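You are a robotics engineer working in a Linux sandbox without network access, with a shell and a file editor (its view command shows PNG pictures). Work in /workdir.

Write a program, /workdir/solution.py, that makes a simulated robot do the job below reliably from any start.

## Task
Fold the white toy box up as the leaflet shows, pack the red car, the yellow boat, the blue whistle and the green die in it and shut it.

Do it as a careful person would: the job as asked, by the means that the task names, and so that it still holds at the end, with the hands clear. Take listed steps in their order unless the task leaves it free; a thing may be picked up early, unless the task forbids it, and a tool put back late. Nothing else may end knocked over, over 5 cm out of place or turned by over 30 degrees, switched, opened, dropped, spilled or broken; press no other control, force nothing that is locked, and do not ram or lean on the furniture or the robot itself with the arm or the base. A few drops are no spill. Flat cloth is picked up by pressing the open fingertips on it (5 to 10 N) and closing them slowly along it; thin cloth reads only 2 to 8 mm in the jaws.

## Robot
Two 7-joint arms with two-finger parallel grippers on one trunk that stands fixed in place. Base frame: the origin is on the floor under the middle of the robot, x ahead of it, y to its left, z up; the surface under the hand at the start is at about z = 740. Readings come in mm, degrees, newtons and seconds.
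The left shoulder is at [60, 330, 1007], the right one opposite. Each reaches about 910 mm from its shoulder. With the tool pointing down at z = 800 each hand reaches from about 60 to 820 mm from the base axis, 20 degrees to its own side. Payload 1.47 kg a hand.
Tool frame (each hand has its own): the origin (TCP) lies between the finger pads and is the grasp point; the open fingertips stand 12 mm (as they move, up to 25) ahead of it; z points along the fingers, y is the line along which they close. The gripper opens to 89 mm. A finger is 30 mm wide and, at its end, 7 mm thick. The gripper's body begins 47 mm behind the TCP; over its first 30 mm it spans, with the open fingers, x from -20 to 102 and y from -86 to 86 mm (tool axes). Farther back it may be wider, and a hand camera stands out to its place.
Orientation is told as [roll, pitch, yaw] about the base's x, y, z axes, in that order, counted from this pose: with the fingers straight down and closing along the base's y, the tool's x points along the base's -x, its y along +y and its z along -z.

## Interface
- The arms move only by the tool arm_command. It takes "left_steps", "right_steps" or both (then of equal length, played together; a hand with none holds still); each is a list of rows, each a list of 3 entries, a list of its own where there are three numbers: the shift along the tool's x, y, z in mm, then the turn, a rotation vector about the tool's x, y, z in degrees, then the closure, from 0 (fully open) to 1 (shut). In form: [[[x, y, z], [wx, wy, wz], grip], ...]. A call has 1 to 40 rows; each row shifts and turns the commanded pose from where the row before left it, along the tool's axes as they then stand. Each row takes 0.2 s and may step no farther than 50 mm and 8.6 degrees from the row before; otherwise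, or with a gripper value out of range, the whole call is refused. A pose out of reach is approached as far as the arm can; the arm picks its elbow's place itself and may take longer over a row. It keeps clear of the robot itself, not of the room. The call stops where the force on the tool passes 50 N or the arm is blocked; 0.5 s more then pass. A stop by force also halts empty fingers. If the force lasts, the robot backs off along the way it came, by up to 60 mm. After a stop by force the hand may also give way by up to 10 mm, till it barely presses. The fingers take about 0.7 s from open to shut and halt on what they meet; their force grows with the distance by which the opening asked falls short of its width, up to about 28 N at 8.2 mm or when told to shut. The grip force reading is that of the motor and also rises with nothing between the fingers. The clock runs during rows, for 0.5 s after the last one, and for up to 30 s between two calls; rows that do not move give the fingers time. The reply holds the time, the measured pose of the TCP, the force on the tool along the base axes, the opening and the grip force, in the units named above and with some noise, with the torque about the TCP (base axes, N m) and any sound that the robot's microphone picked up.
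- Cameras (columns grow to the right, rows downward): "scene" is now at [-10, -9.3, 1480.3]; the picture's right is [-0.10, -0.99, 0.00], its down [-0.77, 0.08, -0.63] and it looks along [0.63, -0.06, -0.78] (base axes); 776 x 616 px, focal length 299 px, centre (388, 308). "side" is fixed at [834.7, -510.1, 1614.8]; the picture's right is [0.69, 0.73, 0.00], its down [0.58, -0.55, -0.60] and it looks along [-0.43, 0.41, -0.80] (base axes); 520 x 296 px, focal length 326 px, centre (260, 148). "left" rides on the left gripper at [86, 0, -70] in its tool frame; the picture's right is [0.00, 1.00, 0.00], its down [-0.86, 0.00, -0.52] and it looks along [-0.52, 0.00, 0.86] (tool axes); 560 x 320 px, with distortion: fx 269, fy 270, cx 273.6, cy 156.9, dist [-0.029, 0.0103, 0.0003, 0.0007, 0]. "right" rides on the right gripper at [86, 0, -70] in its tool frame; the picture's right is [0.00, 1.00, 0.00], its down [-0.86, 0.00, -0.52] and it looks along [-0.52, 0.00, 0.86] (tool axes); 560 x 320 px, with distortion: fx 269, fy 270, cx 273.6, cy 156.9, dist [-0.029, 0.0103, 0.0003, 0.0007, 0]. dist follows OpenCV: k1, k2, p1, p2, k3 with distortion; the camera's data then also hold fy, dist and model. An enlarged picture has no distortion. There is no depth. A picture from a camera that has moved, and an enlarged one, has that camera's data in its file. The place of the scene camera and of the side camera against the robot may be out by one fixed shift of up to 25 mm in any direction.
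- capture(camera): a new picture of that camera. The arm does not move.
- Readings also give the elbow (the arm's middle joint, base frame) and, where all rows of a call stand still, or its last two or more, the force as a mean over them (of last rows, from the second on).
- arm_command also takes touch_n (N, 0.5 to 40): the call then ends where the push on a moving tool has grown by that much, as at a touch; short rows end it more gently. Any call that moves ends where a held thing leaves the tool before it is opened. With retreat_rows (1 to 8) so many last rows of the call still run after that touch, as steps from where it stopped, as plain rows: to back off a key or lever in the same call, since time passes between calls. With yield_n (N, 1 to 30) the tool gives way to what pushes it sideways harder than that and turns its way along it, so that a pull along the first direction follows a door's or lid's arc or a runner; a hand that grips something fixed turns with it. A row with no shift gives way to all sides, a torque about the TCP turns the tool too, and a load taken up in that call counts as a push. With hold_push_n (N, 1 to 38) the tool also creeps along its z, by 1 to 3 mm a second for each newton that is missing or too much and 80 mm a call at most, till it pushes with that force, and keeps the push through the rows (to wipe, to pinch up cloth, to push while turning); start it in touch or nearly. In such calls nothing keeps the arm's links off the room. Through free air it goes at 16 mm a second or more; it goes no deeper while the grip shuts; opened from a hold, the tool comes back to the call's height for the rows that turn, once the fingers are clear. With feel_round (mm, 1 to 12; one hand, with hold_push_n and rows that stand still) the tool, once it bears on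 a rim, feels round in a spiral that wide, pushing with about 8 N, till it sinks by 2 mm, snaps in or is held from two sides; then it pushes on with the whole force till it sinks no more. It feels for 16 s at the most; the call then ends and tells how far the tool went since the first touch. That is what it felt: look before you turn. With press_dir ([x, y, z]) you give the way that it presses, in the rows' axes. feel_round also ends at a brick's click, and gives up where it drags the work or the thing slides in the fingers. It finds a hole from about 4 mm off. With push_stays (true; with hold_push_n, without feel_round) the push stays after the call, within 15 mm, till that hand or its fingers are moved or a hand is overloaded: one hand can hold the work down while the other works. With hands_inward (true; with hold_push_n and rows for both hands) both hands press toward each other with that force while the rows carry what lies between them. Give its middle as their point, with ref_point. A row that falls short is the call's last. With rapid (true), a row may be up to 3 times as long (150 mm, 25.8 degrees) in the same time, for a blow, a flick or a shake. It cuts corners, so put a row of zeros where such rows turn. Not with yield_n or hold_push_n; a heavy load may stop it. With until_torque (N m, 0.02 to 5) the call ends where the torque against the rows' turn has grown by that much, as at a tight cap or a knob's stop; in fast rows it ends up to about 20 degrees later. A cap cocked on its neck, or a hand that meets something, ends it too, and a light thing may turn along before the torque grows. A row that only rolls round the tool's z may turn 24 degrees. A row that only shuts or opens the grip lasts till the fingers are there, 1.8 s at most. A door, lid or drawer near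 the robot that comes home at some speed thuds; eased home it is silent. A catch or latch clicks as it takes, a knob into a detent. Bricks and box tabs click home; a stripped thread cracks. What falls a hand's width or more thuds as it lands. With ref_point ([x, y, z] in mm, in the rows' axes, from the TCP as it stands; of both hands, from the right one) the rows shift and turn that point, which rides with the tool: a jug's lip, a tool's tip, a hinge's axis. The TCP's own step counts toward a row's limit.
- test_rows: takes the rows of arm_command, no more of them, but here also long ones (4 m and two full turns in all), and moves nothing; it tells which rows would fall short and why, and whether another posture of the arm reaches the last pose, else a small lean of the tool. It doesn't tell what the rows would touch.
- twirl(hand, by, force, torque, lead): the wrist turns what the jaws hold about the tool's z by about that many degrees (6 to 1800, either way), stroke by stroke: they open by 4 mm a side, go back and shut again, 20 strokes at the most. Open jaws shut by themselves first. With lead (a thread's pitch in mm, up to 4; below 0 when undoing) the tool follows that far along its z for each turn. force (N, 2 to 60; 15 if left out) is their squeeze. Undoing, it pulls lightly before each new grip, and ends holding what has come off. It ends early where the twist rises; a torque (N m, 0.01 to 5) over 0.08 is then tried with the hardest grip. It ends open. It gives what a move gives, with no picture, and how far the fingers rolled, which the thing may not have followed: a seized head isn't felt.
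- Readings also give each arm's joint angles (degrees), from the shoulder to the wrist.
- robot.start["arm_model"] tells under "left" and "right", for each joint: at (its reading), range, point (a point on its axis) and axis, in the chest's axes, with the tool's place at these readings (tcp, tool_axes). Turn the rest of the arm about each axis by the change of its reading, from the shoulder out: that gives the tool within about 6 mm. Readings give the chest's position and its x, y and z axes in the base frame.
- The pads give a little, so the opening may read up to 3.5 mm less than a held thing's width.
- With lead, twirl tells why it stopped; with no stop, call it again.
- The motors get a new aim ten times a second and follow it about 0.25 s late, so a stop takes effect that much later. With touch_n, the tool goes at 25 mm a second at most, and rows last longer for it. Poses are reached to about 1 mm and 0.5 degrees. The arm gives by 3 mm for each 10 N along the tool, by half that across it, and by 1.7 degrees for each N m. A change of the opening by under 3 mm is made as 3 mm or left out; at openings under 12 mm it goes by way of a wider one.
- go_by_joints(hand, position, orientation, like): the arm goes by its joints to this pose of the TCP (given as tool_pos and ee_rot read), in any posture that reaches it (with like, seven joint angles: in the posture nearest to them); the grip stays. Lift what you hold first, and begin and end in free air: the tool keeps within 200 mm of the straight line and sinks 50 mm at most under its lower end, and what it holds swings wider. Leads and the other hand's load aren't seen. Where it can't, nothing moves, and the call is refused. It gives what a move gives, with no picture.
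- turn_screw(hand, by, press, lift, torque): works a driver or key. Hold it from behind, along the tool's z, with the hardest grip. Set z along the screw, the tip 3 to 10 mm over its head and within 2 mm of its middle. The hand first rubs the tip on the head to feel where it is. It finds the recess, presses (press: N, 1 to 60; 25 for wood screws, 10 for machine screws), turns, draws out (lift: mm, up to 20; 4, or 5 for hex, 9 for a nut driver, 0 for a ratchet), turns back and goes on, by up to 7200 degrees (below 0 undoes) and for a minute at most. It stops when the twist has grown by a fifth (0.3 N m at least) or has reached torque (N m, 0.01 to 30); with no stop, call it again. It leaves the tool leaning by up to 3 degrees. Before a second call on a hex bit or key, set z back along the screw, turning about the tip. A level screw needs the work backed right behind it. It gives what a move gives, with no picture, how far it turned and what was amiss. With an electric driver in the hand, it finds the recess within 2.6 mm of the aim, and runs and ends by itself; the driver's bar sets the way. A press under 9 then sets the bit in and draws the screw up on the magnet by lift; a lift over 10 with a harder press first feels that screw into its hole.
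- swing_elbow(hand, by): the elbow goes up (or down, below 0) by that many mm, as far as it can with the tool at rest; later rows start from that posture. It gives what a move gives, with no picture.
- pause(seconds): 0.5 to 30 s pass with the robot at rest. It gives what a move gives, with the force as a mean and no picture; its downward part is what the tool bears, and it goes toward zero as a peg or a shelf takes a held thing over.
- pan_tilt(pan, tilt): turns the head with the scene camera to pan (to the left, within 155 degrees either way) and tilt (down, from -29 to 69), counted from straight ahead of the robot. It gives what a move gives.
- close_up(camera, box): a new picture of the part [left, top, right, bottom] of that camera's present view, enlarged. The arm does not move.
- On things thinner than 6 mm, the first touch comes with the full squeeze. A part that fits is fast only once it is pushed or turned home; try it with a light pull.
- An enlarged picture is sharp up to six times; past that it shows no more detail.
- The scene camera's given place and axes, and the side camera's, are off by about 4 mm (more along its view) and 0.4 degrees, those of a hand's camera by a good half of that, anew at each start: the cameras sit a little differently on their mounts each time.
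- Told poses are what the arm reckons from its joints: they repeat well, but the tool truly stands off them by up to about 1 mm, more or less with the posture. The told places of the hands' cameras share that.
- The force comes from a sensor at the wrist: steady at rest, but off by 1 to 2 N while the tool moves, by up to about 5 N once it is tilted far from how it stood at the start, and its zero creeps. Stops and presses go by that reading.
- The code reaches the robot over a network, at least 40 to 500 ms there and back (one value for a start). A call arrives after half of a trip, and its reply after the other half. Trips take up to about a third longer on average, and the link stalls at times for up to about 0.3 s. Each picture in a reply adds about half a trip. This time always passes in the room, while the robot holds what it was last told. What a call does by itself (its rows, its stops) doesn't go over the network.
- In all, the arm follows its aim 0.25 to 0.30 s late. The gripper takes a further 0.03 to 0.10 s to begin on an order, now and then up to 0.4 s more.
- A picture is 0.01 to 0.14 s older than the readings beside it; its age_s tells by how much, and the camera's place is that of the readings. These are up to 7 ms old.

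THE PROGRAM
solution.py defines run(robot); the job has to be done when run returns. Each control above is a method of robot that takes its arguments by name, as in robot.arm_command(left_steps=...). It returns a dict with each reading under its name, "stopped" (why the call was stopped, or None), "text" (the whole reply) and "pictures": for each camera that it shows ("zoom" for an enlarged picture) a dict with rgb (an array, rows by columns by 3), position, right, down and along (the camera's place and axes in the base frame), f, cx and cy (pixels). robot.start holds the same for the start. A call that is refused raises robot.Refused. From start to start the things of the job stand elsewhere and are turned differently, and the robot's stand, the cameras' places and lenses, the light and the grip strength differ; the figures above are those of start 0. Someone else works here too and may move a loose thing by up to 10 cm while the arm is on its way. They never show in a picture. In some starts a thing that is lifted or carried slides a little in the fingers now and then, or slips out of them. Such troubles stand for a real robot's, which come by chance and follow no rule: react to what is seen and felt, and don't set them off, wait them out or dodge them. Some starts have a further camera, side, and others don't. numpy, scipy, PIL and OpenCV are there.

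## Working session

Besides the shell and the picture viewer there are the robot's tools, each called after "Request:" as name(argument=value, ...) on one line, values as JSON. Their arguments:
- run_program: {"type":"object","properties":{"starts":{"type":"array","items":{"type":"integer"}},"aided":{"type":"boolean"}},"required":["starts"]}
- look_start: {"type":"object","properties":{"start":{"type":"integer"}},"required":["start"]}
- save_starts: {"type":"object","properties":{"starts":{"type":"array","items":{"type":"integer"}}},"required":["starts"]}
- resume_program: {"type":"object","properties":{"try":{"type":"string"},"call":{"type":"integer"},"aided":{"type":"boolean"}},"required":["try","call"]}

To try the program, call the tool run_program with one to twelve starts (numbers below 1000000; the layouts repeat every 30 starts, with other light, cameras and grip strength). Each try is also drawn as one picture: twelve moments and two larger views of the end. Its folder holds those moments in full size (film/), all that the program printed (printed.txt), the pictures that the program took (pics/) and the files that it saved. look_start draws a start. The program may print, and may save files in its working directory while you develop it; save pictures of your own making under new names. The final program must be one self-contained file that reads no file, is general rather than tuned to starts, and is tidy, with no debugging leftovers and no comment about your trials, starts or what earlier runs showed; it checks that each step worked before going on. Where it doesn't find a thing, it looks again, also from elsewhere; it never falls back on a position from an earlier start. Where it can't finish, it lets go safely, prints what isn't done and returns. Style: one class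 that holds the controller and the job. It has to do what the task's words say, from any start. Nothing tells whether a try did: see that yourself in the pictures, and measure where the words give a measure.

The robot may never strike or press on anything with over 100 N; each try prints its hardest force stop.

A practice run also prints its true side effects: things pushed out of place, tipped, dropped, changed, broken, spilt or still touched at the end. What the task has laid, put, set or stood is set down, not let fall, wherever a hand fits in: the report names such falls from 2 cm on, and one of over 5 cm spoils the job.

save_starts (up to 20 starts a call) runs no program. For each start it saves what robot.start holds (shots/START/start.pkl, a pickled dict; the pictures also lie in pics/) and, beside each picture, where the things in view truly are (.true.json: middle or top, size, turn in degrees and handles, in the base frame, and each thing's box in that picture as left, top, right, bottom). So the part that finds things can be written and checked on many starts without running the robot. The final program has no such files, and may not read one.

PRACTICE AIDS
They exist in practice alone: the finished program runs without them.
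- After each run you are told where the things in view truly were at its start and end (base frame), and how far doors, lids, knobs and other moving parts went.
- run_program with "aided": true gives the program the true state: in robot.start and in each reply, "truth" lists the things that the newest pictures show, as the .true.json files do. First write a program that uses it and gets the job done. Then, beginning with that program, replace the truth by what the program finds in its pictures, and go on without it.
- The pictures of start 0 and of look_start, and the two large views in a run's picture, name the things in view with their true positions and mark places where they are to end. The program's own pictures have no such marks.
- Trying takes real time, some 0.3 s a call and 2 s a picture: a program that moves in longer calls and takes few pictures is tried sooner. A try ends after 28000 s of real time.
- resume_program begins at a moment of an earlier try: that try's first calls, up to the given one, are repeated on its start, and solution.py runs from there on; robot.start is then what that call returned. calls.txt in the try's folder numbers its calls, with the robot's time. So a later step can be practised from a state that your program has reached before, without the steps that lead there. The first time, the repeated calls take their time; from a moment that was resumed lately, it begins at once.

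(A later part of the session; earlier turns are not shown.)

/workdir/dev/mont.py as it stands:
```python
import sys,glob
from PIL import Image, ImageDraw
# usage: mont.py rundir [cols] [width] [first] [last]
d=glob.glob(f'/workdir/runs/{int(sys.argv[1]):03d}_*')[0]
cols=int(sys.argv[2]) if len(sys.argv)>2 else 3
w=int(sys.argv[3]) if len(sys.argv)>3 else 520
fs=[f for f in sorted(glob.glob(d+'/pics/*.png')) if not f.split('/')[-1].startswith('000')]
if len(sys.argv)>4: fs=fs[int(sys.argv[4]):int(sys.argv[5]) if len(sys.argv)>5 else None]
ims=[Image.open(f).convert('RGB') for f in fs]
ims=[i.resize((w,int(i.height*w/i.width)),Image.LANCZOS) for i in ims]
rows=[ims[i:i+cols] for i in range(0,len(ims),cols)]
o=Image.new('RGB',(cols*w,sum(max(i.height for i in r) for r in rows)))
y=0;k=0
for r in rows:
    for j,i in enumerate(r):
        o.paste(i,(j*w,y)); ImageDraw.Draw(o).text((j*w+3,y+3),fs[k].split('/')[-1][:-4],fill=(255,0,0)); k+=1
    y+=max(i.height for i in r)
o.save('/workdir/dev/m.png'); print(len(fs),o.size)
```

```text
truly, parts that move: white toy box inner wall turns from 90 (shut) to 0 (open) degrees: -0 at the start, -0 to 128.1 on the way, 84.8 at the end; white toy box wall top turns from 90 (shut) to 0 (open) degrees: -0 at the start, -0.1 to 95.8 on the way, 94.4 at the end; white toy box front wall turns from 90 (shut) to 0 (open) degrees: -0 at the start, -0.1 to 90.8 on the way, 89.5 at the end; white toy box right front ear turns from 90 (shut) to 0 (open) degrees: -0 at the start, -23.5 to 151.6 on the way, 89.6 at the end; white toy box right lid wing turns from 90 (shut) to 0 (open) degrees: 0 at the start, -0.2 to 153.5 on the way, 90.9 at the end; white toy box left front ear turns from 90 (shut) to 0 (open) degrees: -0 at the start, -18.8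 to 152 on the way, 89.6 at the end; white toy box right side turns from 90 (shut) to 0 (open) degrees: -0 at the start, -0.1 to 147.5 on the way, 89.8 at the end; white toy box right back ear turns from 90 (shut) to 0 (open) degrees: 0 at the start, -23.5 to 153.1 on the way, 89.5 at the end
Trying again: the fingers missed the blue whistle
The box is folded, packed and shut.

start 133: the program ran to its end; ended at 1017 s after 561 calls; force stops 2, the hardest at 50 N; side effects: none; picture: runs/084_start133/film.png
truly, at the start (base frame, mm): white toy box middle [416.0, -34.0, 741.0], turned -160.0 degrees; red car middle [420.0, 374.0, 749.0], turned -160.0 degrees; white toy box inside top [416.0, -35.0, 742.0], turned -160.0 degrees; yellow boat middle [664.0, -239.0, 750.0], turned -44.0 degrees; blue whistle middle [324.0, -376.0, 748.0], turned -75.0 degrees; green die middle [499.0, 242.0, 750.0], turned -19.0 degrees; white toy box left front ear middle [487.0, 97.0, 741.0], turned to -0.0 degrees (shut 90.0, open 0.0); white toy box inner wall middle [363.0, 111.0, 741.0], turned to -0.0 degrees (shut 90.0, open 0.0); white toy box back wall middle [450.0, -127.0, 741.0], turned to -0.0 degrees (shut 90.0, open 0.0); white toy box lid middle [482.0, -215.0, 741.0], turned to 0.0 degrees (shut 90.0, open 0.0); white toy box wall top middle [373.0, 85.0, 741.0], turned to -0.0 degrees (shut 90.0, open 0.0); white toy box right lid wing middle [387.0, -254.0, 741.0], turned to 0.0 degrees (shut 90.0, open 0.0); white toy box right back ear middle [345.0, -164.0, 741.0], turned to 0.0 degrees (shut 90.0, open 0.0); white toy box front wall middle [382.0, 58.0, 741.0], turned to -0.0 degrees (shut 90.0, open 0.0); white toy box lid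 flap middle [513.0, -300.0, 741.0], turned to 0.0 degrees (shut 90.0, open 0.0); white toy box left lid wing middle [580.0, -183.0, 741.0], turned to 0.0 degrees (shut 90.0, open 0.0)
truly, at the end (base frame, mm): white toy box middle [381.0, 58.0, 741.0], turned -179.0 degrees; red car middle [402.0, 95.0, 751.0], turned -180.0 degrees; white toy box inside top [381.0, 56.0, 742.0], turned -179.0 degrees; yellow boat middle [351.0, 33.0, 752.0], turned -92.0 degrees; blue whistle middle [410.0, 28.0, 750.0], turned -113.0 degrees; green die middle [336.0, 94.0, 752.0], turned 1.0 degrees; white toy box wall top middle [379.0, 128.0, 793.0], turned to 87.2 degrees (shut 90.0, open 0.0); white toy box front wall middle [379.0, 130.0, 767.0], turned to 89.5 degrees (shut 90.0, open 0.0); white toy box lid flap middle [379.0, 121.0, 772.0], turned to 88.0 degrees (shut 90.0, open 0.0); white toy box left front ear middle [436.0, 129.0, 767.0], turned to 89.6 degrees (shut 90.0, open 0.0); white toy box inner wall middle [379.0, 125.0, 768.0], turned to 92.0 degrees (shut 90.0, open 0.0); white axle pin middle [401.0, -540.0, 759.0], turned 180.0 degrees; white axle pin middle [353.0, -540.0, 759.0], turned 0.0 degrees; white axle pin middle [449.0, -540.0, 759.0], turned 180.0 degrees; white toy box lid middle [381.0, 52.0, 794.0], turned to 91.8 degrees (shut 90.0, open 0.0); white axle pin middle [497.0, -540.0, 759.0], turned 0.0 degrees
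truly, parts that move: white toy box left front ear turns from 90 (shut) to 0 (open) degrees: -0 at the start, -21.8 to 150.3 on the way, 89.6 at the end; white toy box inner wall turns from 90 (shut) to 0 (open) degrees: -0 at the start, -0 to 133.6 on the way, 92 at the end; white toy box back wall turns from 90 (shut) to 0 (open) degrees: -0 at the start, -1.1 to 90.5 on the way, 87.7 at the end; white toy box lid turns from 90 (shut) to 0 (open) degrees: 0 at the start, -0.8 to 92.2 on the way, 91.8 at the end; white toy box wall top turns from 90 (shut) to 0 (open) degrees: -0 at the start, -3 to 89.2 on the way, 87.2 at the end; white toy box right lid wing turns from 90 (shut) to 0 (open) degrees: 0 at the start, 0 to 153.9 on the way, 91.5 at the end; white toy box right back ear turns from 90 (shut) to 0 (open) degrees: 0 at the start, -27.7 to 152.9 on the way, 89.5 at the end; white toy box front wall turns from 90 (shut) to 0 (open) degrees: -0 at the start, -0.1 to 90.7 on the way, 89.5 at the end
Trying again: the right hand did not get there: stopped in row 3 (right hand): the force on the tool passed its limit at 50 N (the readings are from after the stop); the commanded pose is now the measured one
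Trying again: the right hand did not get there: stopped in row 2 (right hand): the force on the tool passed its limit at 50 N (the readings are from after the stop); the commanded pose is now the measured one
The box is folded, packed and shut.

start 134: the program ran to its end; ended at 938 s after 496 calls; force stops 0; side effects: none; picture: runs/084_start134/film.png
truly, at the start (base frame, mm): white toy box middle [615.0, 82.0, 741.0], turned 179.0 degrees; red car middle [703.0, 464.0, 749.0], turned -144.0 degrees; white toy box inside top [615.0, 81.0, 742.0], turned 179.0 degrees; yellow boat middle [824.0, -263.0, 750.0], turned -36.0 degrees; blue whistle middle [528.0, -275.0, 748.0], turned -16.0 degrees; green die middle [608.0, 404.0, 750.0], turned 45.0 degrees; white toy box right front ear middle [504.0, 183.0, 741.0], turned to -0.0 degrees (shut 90.0, open 0.0); white toy box inner wall middle [617.0, 236.0, 741.0], turned to -0.0 degrees (shut 90.0, open 0.0); white toy box wall top middle [617.0, 208.0, 741.0], turned to -0.0 degrees (shut 90.0, open 0.0); white toy box right lid wing middle [509.0, -113.0, 741.0], turned to 0.0 degrees (shut 90.0, open 0.0); white toy box front wall middle [616.0, 180.0, 741.0], turned to -0.0 degrees (shut 90.0, open 0.0); white toy box right side middle [502.0, 84.0, 741.0], turned to -0.0 degrees (shut 90.0, open 0.0); white toy box right back ear middle [501.0, -14.0, 741.0], turned to 0.0 degrees (shut 90.0, open 0.0); white toy box lid flap middle [610.0, -201.0, 741.0], turned to 0.0 degrees (shut 90.0, open 0.0); white toy box lid middle [611.0, -111.0, 741.0], turned to 0.0 degrees (shut 90.0, open 0.0); white toy box back wall middle [613.0, -16.0, 741.0], turned to -0.0 degrees (shut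 90.0, open 0.0)
truly, at the end (base frame, mm): white toy box middle [568.0, 56.0, 741.0], turned -179.0 degrees; red car middle [586.0, 90.0, 751.0], turned -179.0 degrees; white toy box inside top [568.0, 55.0, 742.0], turned -179.0 degrees; yellow boat middle [538.0, 37.0, 752.0], turned -88.0 degrees; blue whistle middle [598.0, 27.0, 750.0], turned -107.0 degrees; green die middle [526.0, 89.0, 752.0], turned 0.0 degrees; white toy box right front ear middle [510.0, 125.0, 767.0], turned to 89.6 degrees (shut 90.0, open 0.0); white toy box wall top middle [567.0, 126.0, 793.0], turned to 89.4 degrees (shut 90.0, open 0.0); white toy box front wall middle [567.0, 128.0, 767.0], turned to 89.5 degrees (shut 90.0, open 0.0); white toy box lid flap middle [567.0, 120.0, 773.0], turned to 88.2 degrees (shut 90.0, open 0.0); white toy box inner wall middle [567.0, 123.0, 767.0], turned to 89.8 degrees (shut 90.0, open 0.0); white axle pin middle [603.0, -490.0, 759.0], turned 0.0 degrees; white toy box right lid wing middle [486.0, 53.0, 774.0], turned to 91.4 degrees (shut 90.0, open 0.0); yellow felt plug middle [522.0, -545.0, 753.0], turned -90.0 degrees; white toy box right side middle [482.0, 54.0, 767.0], turned to 89.9 degrees (shut 90.0, open 0.0); white toy box lid middle [568.0, 50.0, 794.0], turned to 91.5 degrees (shut 90.0, open 0.0)
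truly, parts that move: white toy box right front ear turns from 90 (shut) to 0 (open) degrees: -0 at the start, -24.1 to 151 on the way, 89.6 at the end; white toy box inner wall turns from 90 (shut) to 0 (open) degrees: -0 at the start, -0 to 130.5 on the way, 89.8 at the end; white toy box wall top turns from 90 (shut) to 0 (open) degrees: -0 at the start, -0 to 90.4 on the way, 89.4 at the end; white toy box right lid wing turns from 90 (shut) to 0 (open) degrees: 0 at the start, -0.1 to 154.6 on the way, 91.4 at the end; white toy box front wall turns from 90 (shut) to 0 (open) degrees: -0 at the start, -0.1 to 90.8 on the way, 89.5 at the end; white toy box right side turns from 90 (shut) to 0 (open) degrees: -0 at the start, -0 to 147.7 on the way, 89.9 at the end; white toy box right back ear turns from 90 (shut) to 0 (open) degrees: 0 at the start, -24.1 to 152.7 on the way, 89.5 at the end; white toy box lid flap turns from 90 (shut) to 0 (open) degrees: 0 at the start, 0 to 138.1 on the way, 88.2 at the end
The box is folded, packed and shut.

start 135: the program ran to its end; ended at 922 s after 524 calls; force stops 0; side effects: none; picture: runs/084_start135/film.png
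truly, at the start (base frame, mm): white toy box middle [661.0, 71.0, 741.0], turned 161.0 degrees; red car middle [638.0, 365.0, 749.0], turned -111.0 degrees; white toy box inside top [661.0, 70.0, 742.0], turned 161.0 degrees; yellow boat middle [506.0, -19.0, 751.0], turned 30.0 degrees; blue whistle middle [591.0, -335.0, 748.0], turned 161.0 degrees; green die middle [556.0, 454.0, 750.0], turned -153.0 degrees; white toy box lid flap middle [571.0, -197.0, 741.0], turned to 0.0 degrees (shut 90.0, open 0.0); white toy box lid middle [600.0, -111.0, 741.0], turned to 0.0 degrees (shut 90.0, open 0.0); white toy box right lid wing middle [502.0, -82.0, 741.0], turned to 0.0 degrees (shut 90.0, open 0.0); white toy box left lid wing middle [696.0, -147.0, 741.0], turned to 0.0 degrees (shut 90.0, open 0.0); white toy box back wall middle [630.0, -22.0, 741.0], turned to 0.0 degrees (shut 90.0, open 0.0); white toy box right back ear middle [524.0, 14.0, 741.0], turned to -0.0 degrees (shut 90.0, open 0.0); white toy box left back ear middle [736.0, -57.0, 741.0], turned to 0.0 degrees (shut 90.0, open 0.0); white toy box right front ear middle [587.0, 201.0, 741.0], turned to -0.0 degrees (shut 90.0, open 0.0); white toy box right side middle [555.0, 107.0, 741.0], turned to -0.0 degrees (shut 90.0, open 0.0); white toy box left side middle [767.0, 36.0, 741.0], turned to -0.0 degrees (shut 90.0, open 0.0)
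truly, at the end (base frame, mm): white toy box middle [564.0, 58.0, 741.0], turned 179.0 degrees; red car middle [586.0, 93.0, 751.0], turned -1.0 degrees; white toy box inside top [564.0, 57.0, 742.0], turned 179.0 degrees; yellow boat middle [533.0, 35.0, 752.0], turned -92.0 degrees; blue whistle middle [601.0, 35.0, 750.0], turned 71.0 degrees; green die middle [524.0, 89.0, 752.0], turned 179.0 degrees; white toy box right front ear middle [509.0, 129.0, 767.0], turned to 89.6 degrees (shut 90.0, open 0.0); white toy box wall top middle [565.0, 128.0, 793.0], turned to 88.7 degrees (shut 90.0, open 0.0); white toy box front wall middle [566.0, 130.0, 767.0], turned to 89.5 degrees (shut 90.0, open 0.0); white toy box lid flap middle [565.0, 122.0, 773.0], turned to 88.2 degrees (shut 90.0, open 0.0); white toy box inner wall middle [565.0, 125.0, 767.0], turned to 90.5 degrees (shut 90.0, open 0.0); white toy box right lid wing middle [482.0, 58.0, 774.0], turned to 91.9 degrees (shut 90.0, open 0.0); white toy box right side middle [478.0, 60.0, 767.0], turned to 90.1 degrees (shut 90.0, open 0.0); white axle pin middle [603.0, -490.0, 759.0], turned 0.0 degrees; yellow felt plug middle [522.0, -545.0, 753.0], turned -90.0 degrees; white toy box lid middle [564.0, 52.0, 794.0], turned to 91.6 degrees (shut 90.0, open 0.0)
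truly, parts that move: white toy box lid flap turns from 90 (shut) to 0 (open) degrees: 0 at the start, 0 to 140.5 on the way, 88.2 at the end; white toy box lid turns from 90 (shut) to 0 (open) degrees: 0 at the start, -0.7 to 92.2 on the way, 91.6 at the end; white toy box right lid wing turns from 90 (shut) to 0 (open) degrees: 0 at the start, -0.4 to 155.5 on the way, 91.9 at the end; white toy box left lid wing turns from 90 (shut) to 0 (open) degrees: 0 at the start, 0 to 153 on the way, 90.1 at the end; white toy box back wall turns from 90 (shut) to 0 (open) degrees: 0 at the start, -1 to 90.5 on the way, 87.7 at the end; white toy box right back ear turns from 90 (shut) to 0 (open) degrees: -0 at the start, -20.7 to 153.3 on the way, 89.5 at the end; white toy box left back ear turns from 90 (shut) to 0 (open) degrees: 0 at the start, -14.6 to 152.8 on the way, 89.5 at the end; white toy box right front ear turns from 90 (shut) to 0 (open) degrees: -0 at the start, -20.8 to 148.9 on the way, 89.6 at the end
Trying again: the left hand did not get there: 8 mm short
The box is folded, packed and shut.

start 136: the program ran to its end; ended at 1105 s after 529 calls; force stops 0; side effects: none; picture: runs/084_start136/film.png
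truly, at the start (base frame, mm): white toy box middle [612.0, 48.0, 741.0], turned 177.0 degrees; red car middle [690.0, 305.0, 749.0], turned 59.0 degrees; white toy box inside top [612.0, 47.0, 742.0], turned 177.0 degrees; yellow boat middle [521.0, -322.0, 750.0], turned 27.0 degrees; blue whistle middle [411.0, 7.0, 748.0], turned 69.0 degrees; green die middle [428.0, 402.0, 750.0], turned 22.0 degrees; white toy box right front ear middle [505.0, 152.0, 741.0], turned to -0.0 degrees (shut 90.0, open 0.0); white toy box inner wall middle [619.0, 203.0, 741.0], turned to -0.0 degrees (shut 90.0, open 0.0); white toy box wall top middle [618.0, 175.0, 741.0], turned to -0.0 degrees (shut 90.0, open 0.0); white toy box front wall middle [617.0, 146.0, 741.0], turned to -0.0 degrees (shut 90.0, open 0.0); white toy box right back ear middle [496.0, -44.0, 741.0], turned to 0.0 degrees (shut 90.0, open 0.0); white toy box right lid wing middle [500.0, -143.0, 741.0], turned to 0.0 degrees (shut 90.0, open 0.0); white toy box right side middle [500.0, 54.0, 741.0], turned to -0.0 degrees (shut 90.0, open 0.0); white toy box back wall middle [607.0, -50.0, 741.0], turned to -0.0 degrees (shut 90.0, open 0.0); white toy box lid middle [603.0, -144.0, 741.0], turned to 0.0 degrees (shut 90.0, open 0.0); white toy box left front ear middle [728.0, 142.0, 741.0], turned to -0.0 degrees (shut 90.0, open 0.0)
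truly, at the end (base frame, mm): white toy box middle [512.0, 59.0, 741.0], turned -179.0 degrees; red car middle [531.0, 90.0, 751.0], turned -180.0 degrees; white toy box inside top [512.0, 57.0, 742.0], turned -179.0 degrees; yellow boat middle [481.0, 35.0, 752.0], turned -94.0 degrees; blue whistle middle [549.0, 35.0, 750.0], turned 69.0 degrees; green die middle [470.0, 93.0, 752.0], turned 0.0 degrees; white toy box wall top middle [511.0, 129.0, 793.0], turned to 89.3 degrees (shut 90.0, open 0.0); white toy box right front ear middle [454.0, 128.0, 767.0], turned to 89.6 degrees (shut 90.0, open 0.0); white toy box front wall middle [511.0, 131.0, 767.0], turned to 89.5 degrees (shut 90.0, open 0.0); white toy box lid flap middle [511.0, 122.0, 771.0], turned to 87.7 degrees (shut 90.0, open 0.0); white toy box inner wall middle [511.0, 126.0, 767.0], turned to 89.9 degrees (shut 90.0, open 0.0); white toy box left front ear middle [568.0, 129.0, 767.0], turned to 89.6 degrees (shut 90.0, open 0.0); white toy box right lid wing middle [430.0, 56.0, 773.0], turned to 91.3 degrees (shut 90.0, open 0.0); white toy box right side middle [426.0, 58.0, 767.0], turned to 90.4 degrees (shut 90.0, open 0.0); white toy box lid middle [512.0, 53.0, 793.0], turned to 92.1 degrees (shut 90.0, open 0.0); white axle pin middle [503.0, -590.0, 759.0], turned 0.0 degrees
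truly, parts that move: white toy box right front ear turns from 90 (shut) to 0 (open) degrees: -0 at the start, -22.2 to 151.2 on the way, 89.6 at the end; white toy box inner wall turns from 90 (shut) to 0 (open) degrees: -0 at the start, -0.1 to 129.1 on the way, 89.9 at the end; white toy box wall top turns from 90 (shut) to 0 (open) degrees: -0 at the start, -0 to 91.3 on the way, 89.3 at the end; white toy box front wall turns from 90 (shut) to 0 (open) degrees: -0 at the start, -0.1 to 90.6 on the way, 89.5 at the end; white toy box right back ear turns from 90 (shut) to 0 (open) degrees: 0 at the start, -22.2 to 153.2 on the way, 89.7 at the end; white toy box right lid wing turns from 90 (shut) to 0 (open) degrees: 0 at the start, 0 to 154.8 on the way, 91.3 at the end; white toy box right side turns from 90 (shut) to 0 (open) degrees: -0 at the start, -0 to 147 on the way, 90.4 at the end; white toy box back wall turns from 90 (shut) to 0 (open) degrees: -0 at the start, -1.3 to 90.5 on the way, 87.7 at the end
The box is folded, packed and shut.

start 137: the program ran to its end; ended at 965 s after 569 calls; force stops 0; side effects: none; picture: runs/084_start137/film.png
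truly, at the start (base frame, mm): white toy box middle [554.0, -29.0, 741.0], turned 10.0 degrees; red car middle [594.0, 323.0, 749.0], turned 152.0 degrees; white toy box inside top [554.0, -28.0, 742.0], turned 10.0 degrees; yellow boat middle [559.0, -297.0, 750.0], turned -81.0 degrees; blue whistle middle [484.0, -306.0, 748.0], turned 146.0 degrees; green die middle [680.0, 380.0, 750.0], turned -37.0 degrees; white toy box left lid wing middle [419.0, 146.0, 741.0], turned to 0.0 degrees (shut 90.0, open 0.0); white toy box lid middle [520.0, 161.0, 741.0], turned to 0.0 degrees (shut 90.0, open 0.0); white toy box left back ear middle [427.0, 47.0, 741.0], turned to 0.0 degrees (shut 90.0, open 0.0); white toy box lid flap middle [504.0, 250.0, 741.0], turned to 0.0 degrees (shut 90.0, open 0.0); white toy box back wall middle [537.0, 68.0, 741.0], turned to -0.0 degrees (shut 90.0, open 0.0); white toy box right lid wing middle [621.0, 183.0, 741.0], turned to 0.0 degrees (shut 90.0, open 0.0); white toy box left side middle [444.0, -49.0, 741.0], turned to 0.0 degrees (shut 90.0, open 0.0); white toy box left front ear middle [462.0, -146.0, 741.0], turned to -0.0 degrees (shut 90.0, open 0.0); white toy box right back ear middle [647.0, 87.0, 741.0], turned to 0.0 degrees (shut 90.0, open 0.0); white toy box inner wall middle [582.0, -181.0, 741.0], turned to -0.0 degrees (shut 90.0, open 0.0)
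truly, at the end (base frame, mm): white toy box middle [517.0, -62.0, 741.0], turned 1.0 degrees; red car middle [538.0, -100.0, 751.0], turned -180.0 degrees; white toy box inside top [517.0, -61.0, 742.0], turned 1.0 degrees; yellow boat middle [484.0, -32.0, 752.0], turned 92.0 degrees; blue whistle middle [552.0, -30.0, 750.0], turned 79.0 degrees; green die middle [476.0, -101.0, 752.0], turned 0.0 degrees; white toy box wall top middle [518.0, -132.0, 793.0], turned to 88.8 degrees (shut 90.0, open 0.0); white toy box left front ear middle [461.0, -133.0, 767.0], turned to 89.6 degrees (shut 90.0, open 0.0); white toy box front wall middle [518.0, -135.0, 767.0], turned to 89.5 degrees (shut 90.0, open 0.0); white toy box inner wall middle [518.0, -130.0, 767.0], turned to 90.4 degrees (shut 90.0, open 0.0); white toy box lid flap middle [518.0, -126.0, 768.0], turned to 86.2 degrees (shut 90.0, open 0.0); white toy box left lid wing middle [436.0, -61.0, 771.0], turned to 92.0 degrees (shut 90.0, open 0.0); white toy box left side middle [431.0, -63.0, 767.0], turned to 90.0 degrees (shut 90.0, open 0.0); white toy box right front ear middle [575.0, -132.0, 767.0], turned to 89.6 degrees (shut 90.0, open 0.0); white toy box lid middle [517.0, -57.0, 791.0], turned to 93.6 degrees (shut 90.0, open 0.0); white toy box left back ear middle [458.0, 7.0, 767.0], turned to 89.5 degrees (shut 90.0, open 0.0)
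truly, parts that move: white toy box left lid wing turns from 90 (shut) to 0 (open) degrees: 0 at the start, -0.3 to 155.8 on the way, 92 at the end; white toy box lid turns from 90 (shut) to 0 (open) degrees: 0 at the start, -0.7 to 93.6 on the way, 93.6 at the end; white toy box left back ear turns from 90 (shut) to 0 (open) degrees: 0 at the start, -27.7 to 154.3 on the way, 89.5 at the end; white toy box lid flap turns from 90 (shut) to 0 (open) degrees: 0 at the start, 0 to 138.7 on the way, 86.2 at the end; white toy box back wall turns from 90 (shut) to 0 (open) degrees: -0 at the start, -1.1 to 90.5 on the way, 87.6 at the end; white toy box right lid wing turns from 90 (shut) to 0 (open) degrees: 0 at the start, 0 to 153.4 on the way, 90.8 at the end; white toy box left side turns from 90 (shut) to 0 (open) degrees: 0 at the start, -0.2 to 149.2 on the way, 90 at the end; white toy box left front ear turns from 90 (shut) to 0 (open) degrees: -0 at the start, -27.7 to 150.7 on the way, 89.6 at the end
Trying again: the toy slipped out
The box is folded, packed and shut.

start 138: the program ran to its end; ended at 930 s after 520 calls; force stops 0; side effects: none; picture: runs/084_start138/film.png
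truly, at the start (base frame, mm): white toy box middle [642.0, 101.0, 741.0], turned 158.0 degrees; red car middle [711.0, 370.0, 749.0], turned 82.0 degrees; white toy box inside top [642.0, 100.0, 742.0], turned 158.0 degrees; yellow boat middle [514.0, -292.0, 750.0], turned 115.0 degrees; blue whistle middle [622.0, -399.0, 748.0], turned -19.0 degrees; green die middle [520.0, 342.0, 750.0], turned 163.0 degrees; white toy box lid flap middle [536.0, -162.0, 741.0], turned to 0.0 degrees (shut 90.0, open 0.0); white toy box right lid wing middle [473.0, -43.0, 741.0], turned to 0.0 degrees (shut 90.0, open 0.0); white toy box lid middle [570.0, -78.0, 741.0], turned to 0.0 degrees (shut 90.0, open 0.0); white toy box right side middle [538.0, 143.0, 741.0], turned to -0.0 degrees (shut 90.0, open 0.0); white toy box right front ear middle [576.0, 234.0, 741.0], turned to -0.0 degrees (shut 90.0, open 0.0); white toy box right back ear middle [502.0, 52.0, 741.0], turned to 0.0 degrees (shut 90.0, open 0.0); white toy box left lid wing middle [664.0, -120.0, 741.0], turned to 0.0 degrees (shut 90.0, open 0.0); white toy box back wall middle [605.0, 10.0, 741.0], turned to -0.0 degrees (shut 90.0, open 0.0); white toy box front wall middle [679.0, 192.0, 741.0], turned to -0.0 degrees (shut 90.0, open 0.0); white toy box wall top middle [690.0, 218.0, 741.0], turned to -0.0 degrees (shut 90.0, open 0.0)
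truly, at the end (base frame, mm): white toy box middle [513.0, 64.0, 741.0], turned 179.0 degrees; red car middle [533.0, 100.0, 751.0], turned 179.0 degrees; white toy box inside top [513.0, 63.0, 742.0], turned 179.0 degrees; yellow boat middle [481.0, 46.0, 752.0], turned 88.0 degrees; blue whistle middle [542.0, 33.0, 750.0], turned -104.0 degrees; green die middle [474.0, 104.0, 752.0], turned -90.0 degrees; white toy box wall top middle [514.0, 134.0, 793.0], turned to 89.1 degrees (shut 90.0, open 0.0); white toy box right front ear middle [458.0, 135.0, 767.0], turned to 89.6 degrees (shut 90.0, open 0.0); white toy box front wall middle [514.0, 136.0, 767.0], turned to 89.5 degrees (shut 90.0, open 0.0); white toy box inner wall middle [514.0, 131.0, 767.0], turned to 90.1 degrees (shut 90.0, open 0.0); white toy box lid flap middle [514.0, 128.0, 770.0], turned to 87.0 degrees (shut 90.0, open 0.0); white toy box right lid wing middle [431.0, 63.0, 772.0], turned to 90.2 degrees (shut 90.0, open 0.0); white toy box left front ear middle [571.0, 133.0, 767.0], turned to 89.6 degrees (shut 90.0, open 0.0); white toy box right side middle [427.0, 65.0, 767.0], turned to 89.9 degrees (shut 90.0, open 0.0); white toy box lid middle [513.0, 58.0, 792.0], turned to 92.8 degrees (shut 90.0, open 0.0); white toy box right back ear middle [454.0, -5.0, 767.0], turned to 89.5 degrees (shut 90.0, open 0.0)
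truly, parts that move: white toy box lid flap turns from 90 (shut) to 0 (open) degrees: 0 at the start, 0 to 141 on the way, 87 at the end; white toy box right lid wing turns from 90 (shut) to 0 (open) degrees: 0 at the start, -0.4 to 152.3 on the way, 90.2 at the end; white toy box lid turns from 90 (shut) to 0 (open) degrees: 0 at the start, -0.7 to 92.8 on the way, 92.8 at the end; white toy box right side turns from 90 (shut) to 0 (open) degrees: -0 at the start, -0 to 147.7 on the way, 89.9 at the end; white toy box right front ear turns from 90 (shut) to 0 (open) degrees: -0 at the start, -24.3 to 150.9 on the way, 89.6 at the end; white toy box right back ear turns from 90 (shut) to 0 (open) degrees: 0 at the start, -24.2 to 154.2 on the way, 89.5 at the end; white toy box left lid wing turns from 90 (shut) to 0 (open) degrees: 0 at the start, 0 to 153.1 on the way, 90.5 at the end; white toy box back wall turns from 90 (shut) to 0 (open) degrees: -0 at the start, -1 to 90.5 on the way, 87.5 at the end
The box is folded, packed and shut.

start 139: the program ran to its end; ended at 928 s after 541 calls; force stops 0; side effects: none; picture: runs/084_start139/film.png
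truly, at the start (base frame, mm): white toy box middle [556.0, 162.0, 741.0], turned -171.0 degrees; red car middle [721.0, 357.0, 749.0], turned 129.0 degrees; white toy box inside top [556.0, 161.0, 742.0], turned -171.0 degrees; yellow boat middle [630.0, -226.0, 750.0], turned 31.0 degrees; blue whistle middle [458.0, -311.0, 748.0], turned 18.0 degrees; green die middle [450.0, 386.0, 750.0], turned 118.0 degrees; white toy box right lid wing middle [487.0, -48.0, 741.0], turned to 0.0 degrees (shut 90.0, open 0.0); white toy box right front ear middle [429.0, 242.0, 741.0], turned to -0.0 degrees (shut 90.0, open 0.0); white toy box right back ear middle [461.0, 48.0, 741.0], turned to 0.0 degrees (shut 90.0, open 0.0); white toy box right side middle [445.0, 144.0, 741.0], turned to -0.0 degrees (shut 90.0, open 0.0); white toy box lid middle [587.0, -28.0, 741.0], turned to 0.0 degrees (shut 90.0, open 0.0); white toy box lid flap middle [602.0, -117.0, 741.0], turned to 0.0 degrees (shut 90.0, open 0.0); white toy box front wall middle [540.0, 259.0, 741.0], turned to -0.0 degrees (shut 90.0, open 0.0); white toy box wall top middle [535.0, 287.0, 741.0], turned to -0.0 degrees (shut 90.0, open 0.0); white toy box inner wall middle [531.0, 315.0, 741.0], turned to -0.0 degrees (shut 90.0, open 0.0); white toy box back wall middle [572.0, 66.0, 741.0], turned to -0.0 degrees (shut 90.0, open 0.0)
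truly, at the end (base frame, mm): white toy box middle [512.0, 64.0, 741.0], turned -179.0 degrees; red car middle [528.0, 96.0, 751.0], turned 179.0 degrees; white toy box inside top [512.0, 62.0, 742.0], turned -179.0 degrees; yellow boat middle [480.0, 36.0, 752.0], turned -92.0 degrees; blue whistle middle [538.0, 25.0, 750.0], turned -120.0 degrees; green die middle [469.0, 103.0, 752.0], turned 180.0 degrees; white toy box wall top middle [511.0, 134.0, 793.0], turned to 88.8 degrees (shut 90.0, open 0.0); white toy box right front ear middle [454.0, 132.0, 767.0], turned to 89.6 degrees (shut 90.0, open 0.0); white axle pin middle [503.0, -490.0, 759.0], turned 0.0 degrees; white toy box lid flap middle [511.0, 127.0, 774.0], turned to 88.7 degrees (shut 90.0, open 0.0); white toy box front wall middle [511.0, 136.0, 767.0], turned to 89.5 degrees (shut 90.0, open 0.0); white toy box inner wall middle [511.0, 131.0, 767.0], turned to 90.4 degrees (shut 90.0, open 0.0); white axle pin middle [551.0, -490.0, 759.0], turned 180.0 degrees; yellow felt plug middle [422.0, -545.0, 753.0], turned -90.0 degrees; white toy box left front ear middle [568.0, 135.0, 767.0], turned to 89.6 degrees (shut 90.0, open 0.0); white toy box right lid wing middle [430.0, 60.0, 775.0], turned to 89.8 degrees (shut 90.0, open 0.0)
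truly, parts that move: white toy box right lid wing turns from 90 (shut) to 0 (open) degrees: 0 at the start, 0 to 151.8 on the way, 89.8 at the end; white toy box right front ear turns from 90 (shut) to 0 (open) degrees: -0 at the start, -20.8 to 153.5 on the way, 89.6 at the end; white toy box right back ear turns from 90 (shut) to 0 (open) degrees: 0 at the start, -20.7 to 156.1 on the way, 89.7 at the end; white toy box right side turns from 90 (shut) to 0 (open) degrees: -0 at the start, -0 to 146.5 on the way, 89.9 at the end; white toy box lid turns from 90 (shut) to 0 (open) degrees: 0 at the start, -1.3 to 91.7 on the way, 91 at the end; white toy box lid flap turns from 90 (shut) to 0 (open) degrees: 0 at the start, 0 to 140.5 on the way, 88.7 at the end; white toy box front wall turns from 90 (shut) to 0 (open) degrees: -0 at the start, -0.1 to 91.4 on the way, 89.5 at the end; white toy box wall top turns from 90 (shut) to 0 (open) degrees: -0 at the start, -0.1 to 89.8 on the way, 88.8 at the end
The box is folded, packed and shut.

start 140: the program ran to its end; ended at 905 s after 538 calls; force stops 0; side effects: none; picture: runs/084_start140/film.png
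truly, at the start (base frame, mm): white toy box middle [554.0, 177.0, 741.0], turned -176.0 degrees; red car middle [576.0, 502.0, 749.0], turned 50.0 degrees; white toy box inside top [554.0, 176.0, 742.0], turned -176.0 degrees; yellow boat middle [411.0, -199.0, 750.0], turned -131.0 degrees; blue whistle middle [406.0, 45.0, 748.0], turned -101.0 degrees; green die middle [425.0, 359.0, 750.0], turned 1.0 degrees; white toy box right lid wing middle [464.0, -25.0, 741.0], turned to 0.0 degrees (shut 90.0, open 0.0); white toy box lid middle [566.0, -15.0, 741.0], turned to 0.0 degrees (shut 90.0, open 0.0); white toy box right back ear middle [448.0, 73.0, 741.0], turned to 0.0 degrees (shut 90.0, open 0.0); white toy box lid flap middle [571.0, -105.0, 741.0], turned to 0.0 degrees (shut 90.0, open 0.0); white toy box back wall middle [560.0, 79.0, 741.0], turned to -0.0 degrees (shut 90.0, open 0.0); white toy box left lid wing middle [668.0, -12.0, 741.0], turned to 0.0 degrees (shut 90.0, open 0.0); white toy box right side middle [442.0, 170.0, 741.0], turned to -0.0 degrees (shut 90.0, open 0.0); white toy box right front ear middle [436.0, 269.0, 741.0], turned to -0.0 degrees (shut 90.0, open 0.0); white toy box left back ear middle [671.0, 87.0, 741.0], turned to 0.0 degrees (shut 90.0, open 0.0); white toy box inner wall middle [544.0, 331.0, 741.0], turned to -0.0 degrees (shut 90.0, open 0.0)
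truly, at the end (base frame, mm): white toy box middle [512.0, 63.0, 741.0], turned -179.0 degrees; red car middle [530.0, 97.0, 751.0], turned -179.0 degrees; white toy box inside top [512.0, 61.0, 742.0], turned -179.0 degrees; yellow boat middle [481.0, 34.0, 752.0], turned -85.0 degrees; blue whistle middle [543.0, 31.0, 750.0], turned -97.0 degrees; green die middle [466.0, 97.0, 752.0], turned 0.0 degrees; white toy box wall top middle [511.0, 133.0, 793.0], turned to 89.6 degrees (shut 90.0, open 0.0); white toy box right front ear middle [455.0, 132.0, 766.0], turned to 89.6 degrees (shut 90.0, open 0.0); white axle pin middle [503.0, -490.0, 759.0], turned 0.0 degrees; white toy box front wall middle [511.0, 135.0, 767.0], turned to 89.5 degrees (shut 90.0, open 0.0); white toy box lid flap middle [511.0, 126.0, 772.0], turned to 87.9 degrees (shut 90.0, open 0.0); white toy box inner wall middle [511.0, 130.0, 767.0], turned to 89.6 degrees (shut 90.0, open 0.0); white axle pin middle [551.0, -490.0, 759.0], turned 180.0 degrees; yellow felt plug middle [422.0, -545.0, 753.0], turned -90.0 degrees; white toy box left front ear middle [568.0, 133.0, 767.0], turned to 89.6 degrees (shut 90.0, open 0.0); white toy box right lid wing middle [430.0, 59.0, 773.0], turned to 89.6 degrees (shut 90.0, open 0.0)
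truly, parts that move: white toy box right lid wing turns from 90 (shut) to 0 (open) degrees: 0 at the start, 0 to 151.8 on the way, 89.6 at the end; white toy box lid turns from 90 (shut) to 0 (open) degrees: 0 at the start, -0.8 to 92.1 on the way, 91.9 at the end; white toy box right back ear turns from 90 (shut) to 0 (open) degrees: 0 at the start, -19.4 to 153.3 on the way, 89.5 at the end; white toy box lid flap turns from 90 (shut) to 0 (open) degrees: 0 at the start, 0 to 137.3 on the way, 87.9 at the end; white toy box back wall turns from 90 (shut) to 0 (open) degrees: -0 at the start, -1.2 to 90.5 on the way, 87.7 at the end; white toy box left lid wing turns from 90 (shut) to 0 (open) degrees: 0 at the start, 0 to 152.9 on the way, 90.5 at the end; white toy box right side turns from 90 (shut) to 0 (open) degrees: -0 at the start, -0.1 to 146.1 on the way, 90.5 at the end; white toy box right front ear turns from 90 (shut) to 0 (open) degrees: -0 at the start, -19.5 to 155 on the way, 89.6 at the end
The box is folded, packed and shut.

start 147: the program ran to its end; ended at 882 s after 525 calls; force stops 0; side effects: none; picture: runs/084_start147/film.png
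truly, at the start (base frame, mm): white toy box middle [448.0, -2.0, 741.0], turned 174.0 degrees; red car middle [491.0, 279.0, 749.0], turned -136.0 degrees; white toy box inside top [448.0, -4.0, 742.0], turned 174.0 degrees; yellow boat middle [426.0, -280.0, 752.0], turned -92.0 degrees; blue whistle middle [544.0, -370.0, 748.0], turned 147.0 degrees; green die middle [624.0, 361.0, 750.0], turned 69.0 degrees; white toy box lid middle [428.0, -194.0, 741.0], turned to -0.0 degrees (shut 90.0, open 0.0); white toy box left lid wing middle [530.0, -208.0, 741.0], turned to 0.0 degrees (shut 90.0, open 0.0); white toy box lid flap middle [419.0, -284.0, 741.0], turned to -0.0 degrees (shut 90.0, open 0.0); white toy box back wall middle [438.0, -100.0, 741.0], turned to -0.0 degrees (shut 90.0, open 0.0); white toy box left back ear middle [549.0, -111.0, 741.0], turned to 0.0 degrees (shut 90.0, open 0.0); white toy box right lid wing middle [326.0, -187.0, 741.0], turned to 0.0 degrees (shut 90.0, open 0.0); white toy box inner wall middle [464.0, 151.0, 741.0], turned to -0.0 degrees (shut 90.0, open 0.0); white toy box wall top middle [462.0, 123.0, 741.0], turned to -0.0 degrees (shut 90.0, open 0.0); white toy box front wall middle [459.0, 95.0, 741.0], turned to -0.0 degrees (shut 90.0, open 0.0); white toy box right back ear middle [327.0, -88.0, 741.0], turned to 0.0 degrees (shut 90.0, open 0.0)
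truly, at the end (base frame, mm): white toy box middle [479.0, 61.0, 741.0], turned -178.0 degrees; red car middle [497.0, 98.0, 751.0], turned -180.0 degrees; white toy box inside top [479.0, 59.0, 742.0], turned -178.0 degrees; yellow boat middle [449.0, 35.0, 752.0], turned -95.0 degrees; blue whistle middle [516.0, 36.0, 750.0], turned 70.0 degrees; green die middle [435.0, 97.0, 752.0], turned 180.0 degrees; white toy box wall top middle [477.0, 131.0, 793.0], turned to 88.4 degrees (shut 90.0, open 0.0); white toy box right front ear middle [420.0, 129.0, 767.0], turned to 89.6 degrees (shut 90.0, open 0.0); white toy box front wall middle [477.0, 133.0, 767.0], turned to 89.5 degrees (shut 90.0, open 0.0); white toy box lid flap middle [477.0, 124.0, 772.0], turned to 88.1 degrees (shut 90.0, open 0.0); white toy box inner wall middle [477.0, 128.0, 768.0], turned to 90.8 degrees (shut 90.0, open 0.0); white toy box left front ear middle [534.0, 132.0, 767.0], turned to 89.6 degrees (shut 90.0, open 0.0); white axle pin middle [453.0, -540.0, 759.0], turned 0.0 degrees; white toy box lid middle [479.0, 55.0, 794.0], turned to 91.7 degrees (shut 90.0, open 0.0); white axle pin middle [501.0, -540.0, 759.0], turned 180.0 degrees; white toy box right lid wing middle [397.0, 56.0, 774.0], turned to 90.1 degrees (shut 90.0, open 0.0)
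truly, parts that move: white toy box lid turns from 90 (shut) to 0 (open) degrees: -0 at the start, -0.7 to 92 on the way, 91.7 at the end; white toy box left lid wing turns from 90 (shut) to 0 (open) degrees: 0 at the start, 0 to 153.5 on the way, 91 at the end; white toy box lid flap turns from 90 (shut) to 0 (open) degrees: -0 at the start, -0 to 136.3 on the way, 88.1 at the end; white toy box back wall turns from 90 (shut) to 0 (open) degrees: -0 at the start, -1.1 to 90.5 on the way, 87.7 at the end; white toy box left back ear turns from 90 (shut) to 0 (open) degrees: 0 at the start, -20.5 to 150.6 on the way, 89.5 at the end; white toy box right lid wing turns from 90 (shut) to 0 (open) degrees: 0 at the start, 0 to 152.4 on the way, 90.1 at the end; white toy box inner wall turns from 90 (shut) to 0 (open) degrees: -0 at the start, -0 to 129.8 on the way, 90.8 at the end; white toy box wall top turns from 90 (shut) to 0 (open) degrees: -0 at the start, -0.1 to 89.9 on the way, 88.4 at the end
The box is folded, packed and shut.
```

```bash
cd /workdir; cat /tmp/mont.py; python3 /tmp/mont.py 084; ls runs/084_start131 runs/084_start131/film; ls runs/084_start131/pics | tail -8
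```

```text
import sys,glob
from PIL import Image, ImageDraw
runs=sorted(glob.glob('/workdir/runs/%s_start*'%sys.argv[1]),key=lambda r:int(r.split('start')[1]))
W,H=300,238
n=len(runs); cols=5 if n<=10 else 6
im=Image.new('RGB',(cols*W,4*H))
for i,r in enumerate(runs):
    z=sorted(glob.glob(r+'/pics/*_zoom.png'),key=lambda f:int(f.split('/')[-1].split('_')[0]))
    for k,f in enumerate((z[-2],z[-1])):
        p=Image.open(f).resize((W,H)); ImageDraw.Draw(p).text((4,4),r.split('start')[1],fill=(255,0,0))
        im.paste(p,(i%cols*W,(i//cols*2+k)*H))
im.save('/tmp/o.png')
runs/084_start131:
calls.txt
film
film.png
pics
printed.txt
solution.py

runs/084_start131/film:
00_0s.png
01_65s.png
02_117s.png
03_201s.png
04_324s.png
05_445s.png
06_694s.png
07_834s.png
08_873s.png
09_908s.png
10_945s.png
11_1017s.png
540_scene.json
540_scene.png
541_zoom.json
541_zoom.png
542_zoom.json
542_zoom.png
564_zoom.json
564_zoom.png
```

View /tmp/o.png

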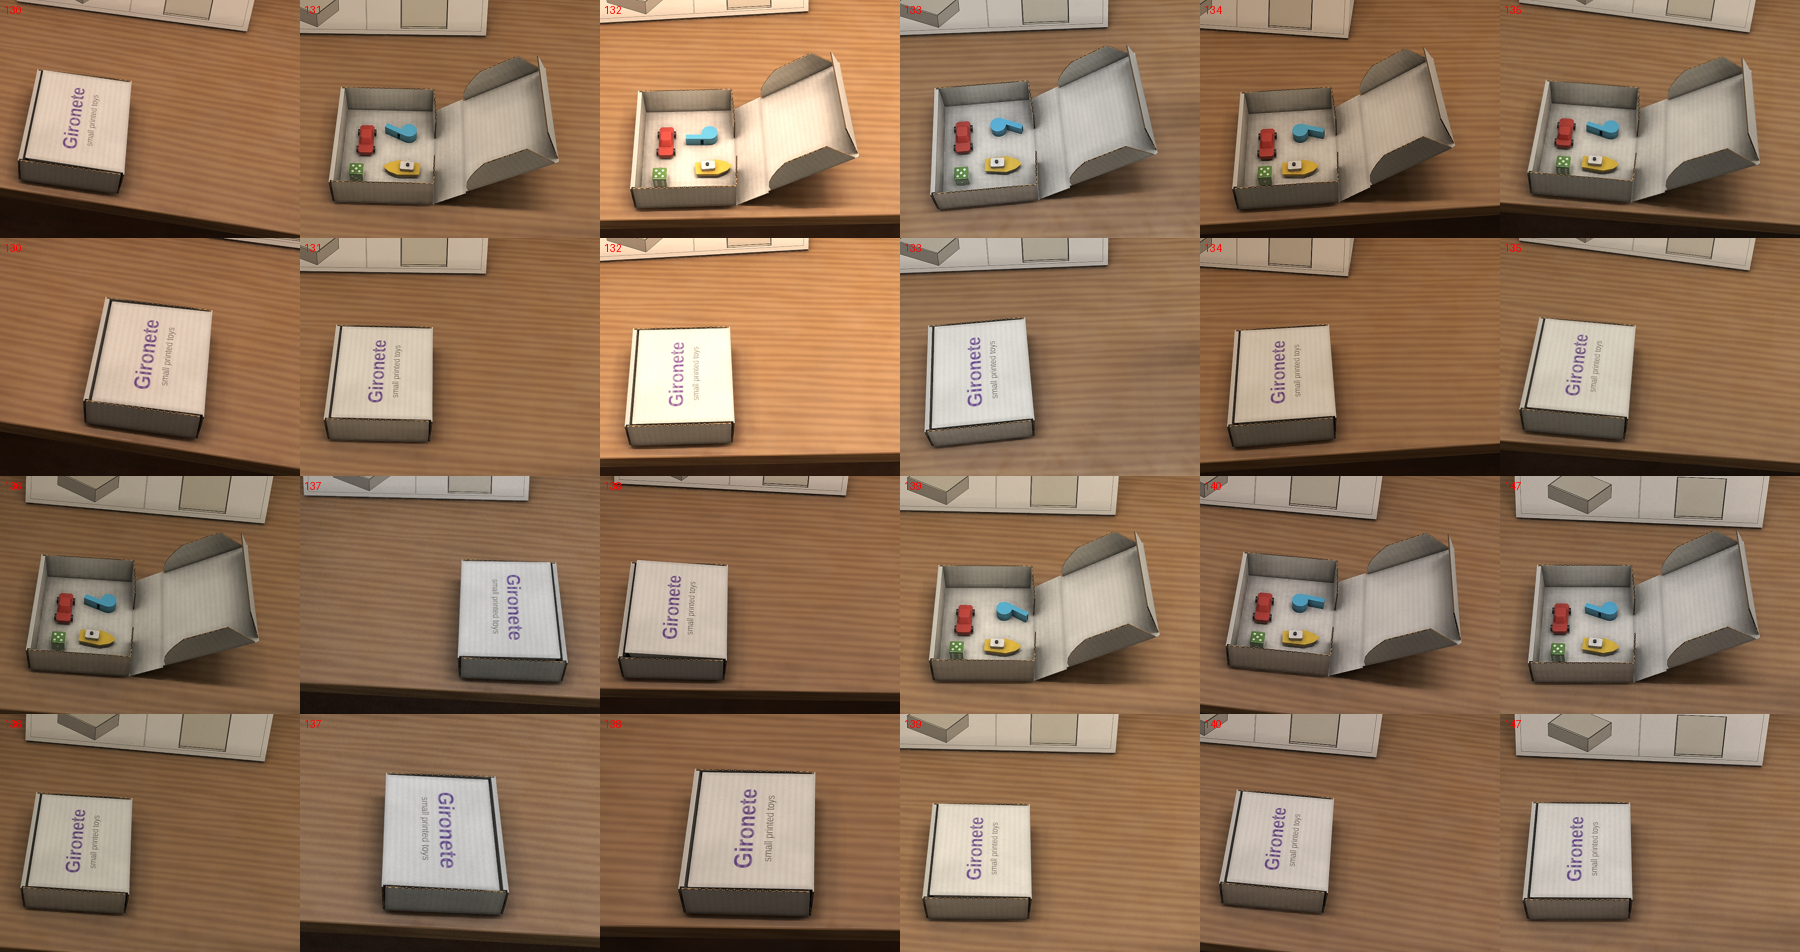

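```bash
cd /workdir; head -3 runs/084_start133/calls.txt | cut -c1-200; grep -n -i "stop" runs/084_start133/calls.txt | cut -c1-160 | head
```

```text
1 3.9 s go_by_joints
2 7.6 s go_by_joints
3 7.8 s capture
```

```bash
cd /workdir; for r in 063 067 068 072; do echo == $r; grep -c "passed its limit" runs/${r}_start13/log.txt; diff <(sed -n '/def lift_edge/,/def pry/p' runs/${r}_start13/solution.py) <(sed -n '/def lift_edge/,/def pry/p' dev/job.py) | grep '^<' | cut -c1-200 | head -12; done; ls -d runs/06[4-9]* runs/07[0-2]* | tr '\n' ' '
```

```text
== 063
8
<                 missing = PRY + (self.force(hand) - idle) @ inward
<                 if missing < 1:
<                 self.shift(hand, inward * min(0.3 * missing + 0.4, 2.5), speed=30, loose=40)
<         raise Trouble("a panel keeps slipping off the finger")
<             if height > 0.62 * length:
<                 return -force @ inward > 1.5
<             if -force @ inward < 2:
<                 return False
== 067
24
<                 missing = PRY + (self.force(hand) - idle) @ inward
<                 if missing < 1:
<                 self.shift(hand, inward * min(0.3 * missing + 0.4, 2.5), speed=30, loose=40)
<         raise Trouble("a panel keeps slipping off the finger")
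<             if height > 0.62 * length:
<                 return -force @ inward > 1.5
<             if -force @ inward < 2:
<                 return False
== 068
2
<                 missing = PRY + (self.force(hand) - idle) @ inward
<                 if missing < 1:
<                 self.shift(hand, inward * min(0.3 * missing + 0.4, 2.5), speed=30, loose=40)
<         raise Trouble("a panel keeps slipping off the finger")
<             if height > 0.62 * length:
<                 return -force @ inward > 1.5
<             if -force @ inward < 2:
<                 return False
== 072
2
<                 missing = PRY + (self.force(hand) - idle) @ inward
<                 if missing < 1:
<                 self.shift(hand, inward * min(0.3 * missing + 0.4, 2.5), speed=30, loose=40)
<         raise Trouble("a panel keeps slipping off the finger")
<             if height > 0.62 * length:
<                 return -force @ inward > 1.5
<             if -force @ inward < 2:
<                 return False
runs/064_start17 runs/065_start17 runs/066_start13 runs/067_start13 runs/068_start13 runs/069_start13 runs/070_start17 runs/071_start13 runs/072_start13 
```

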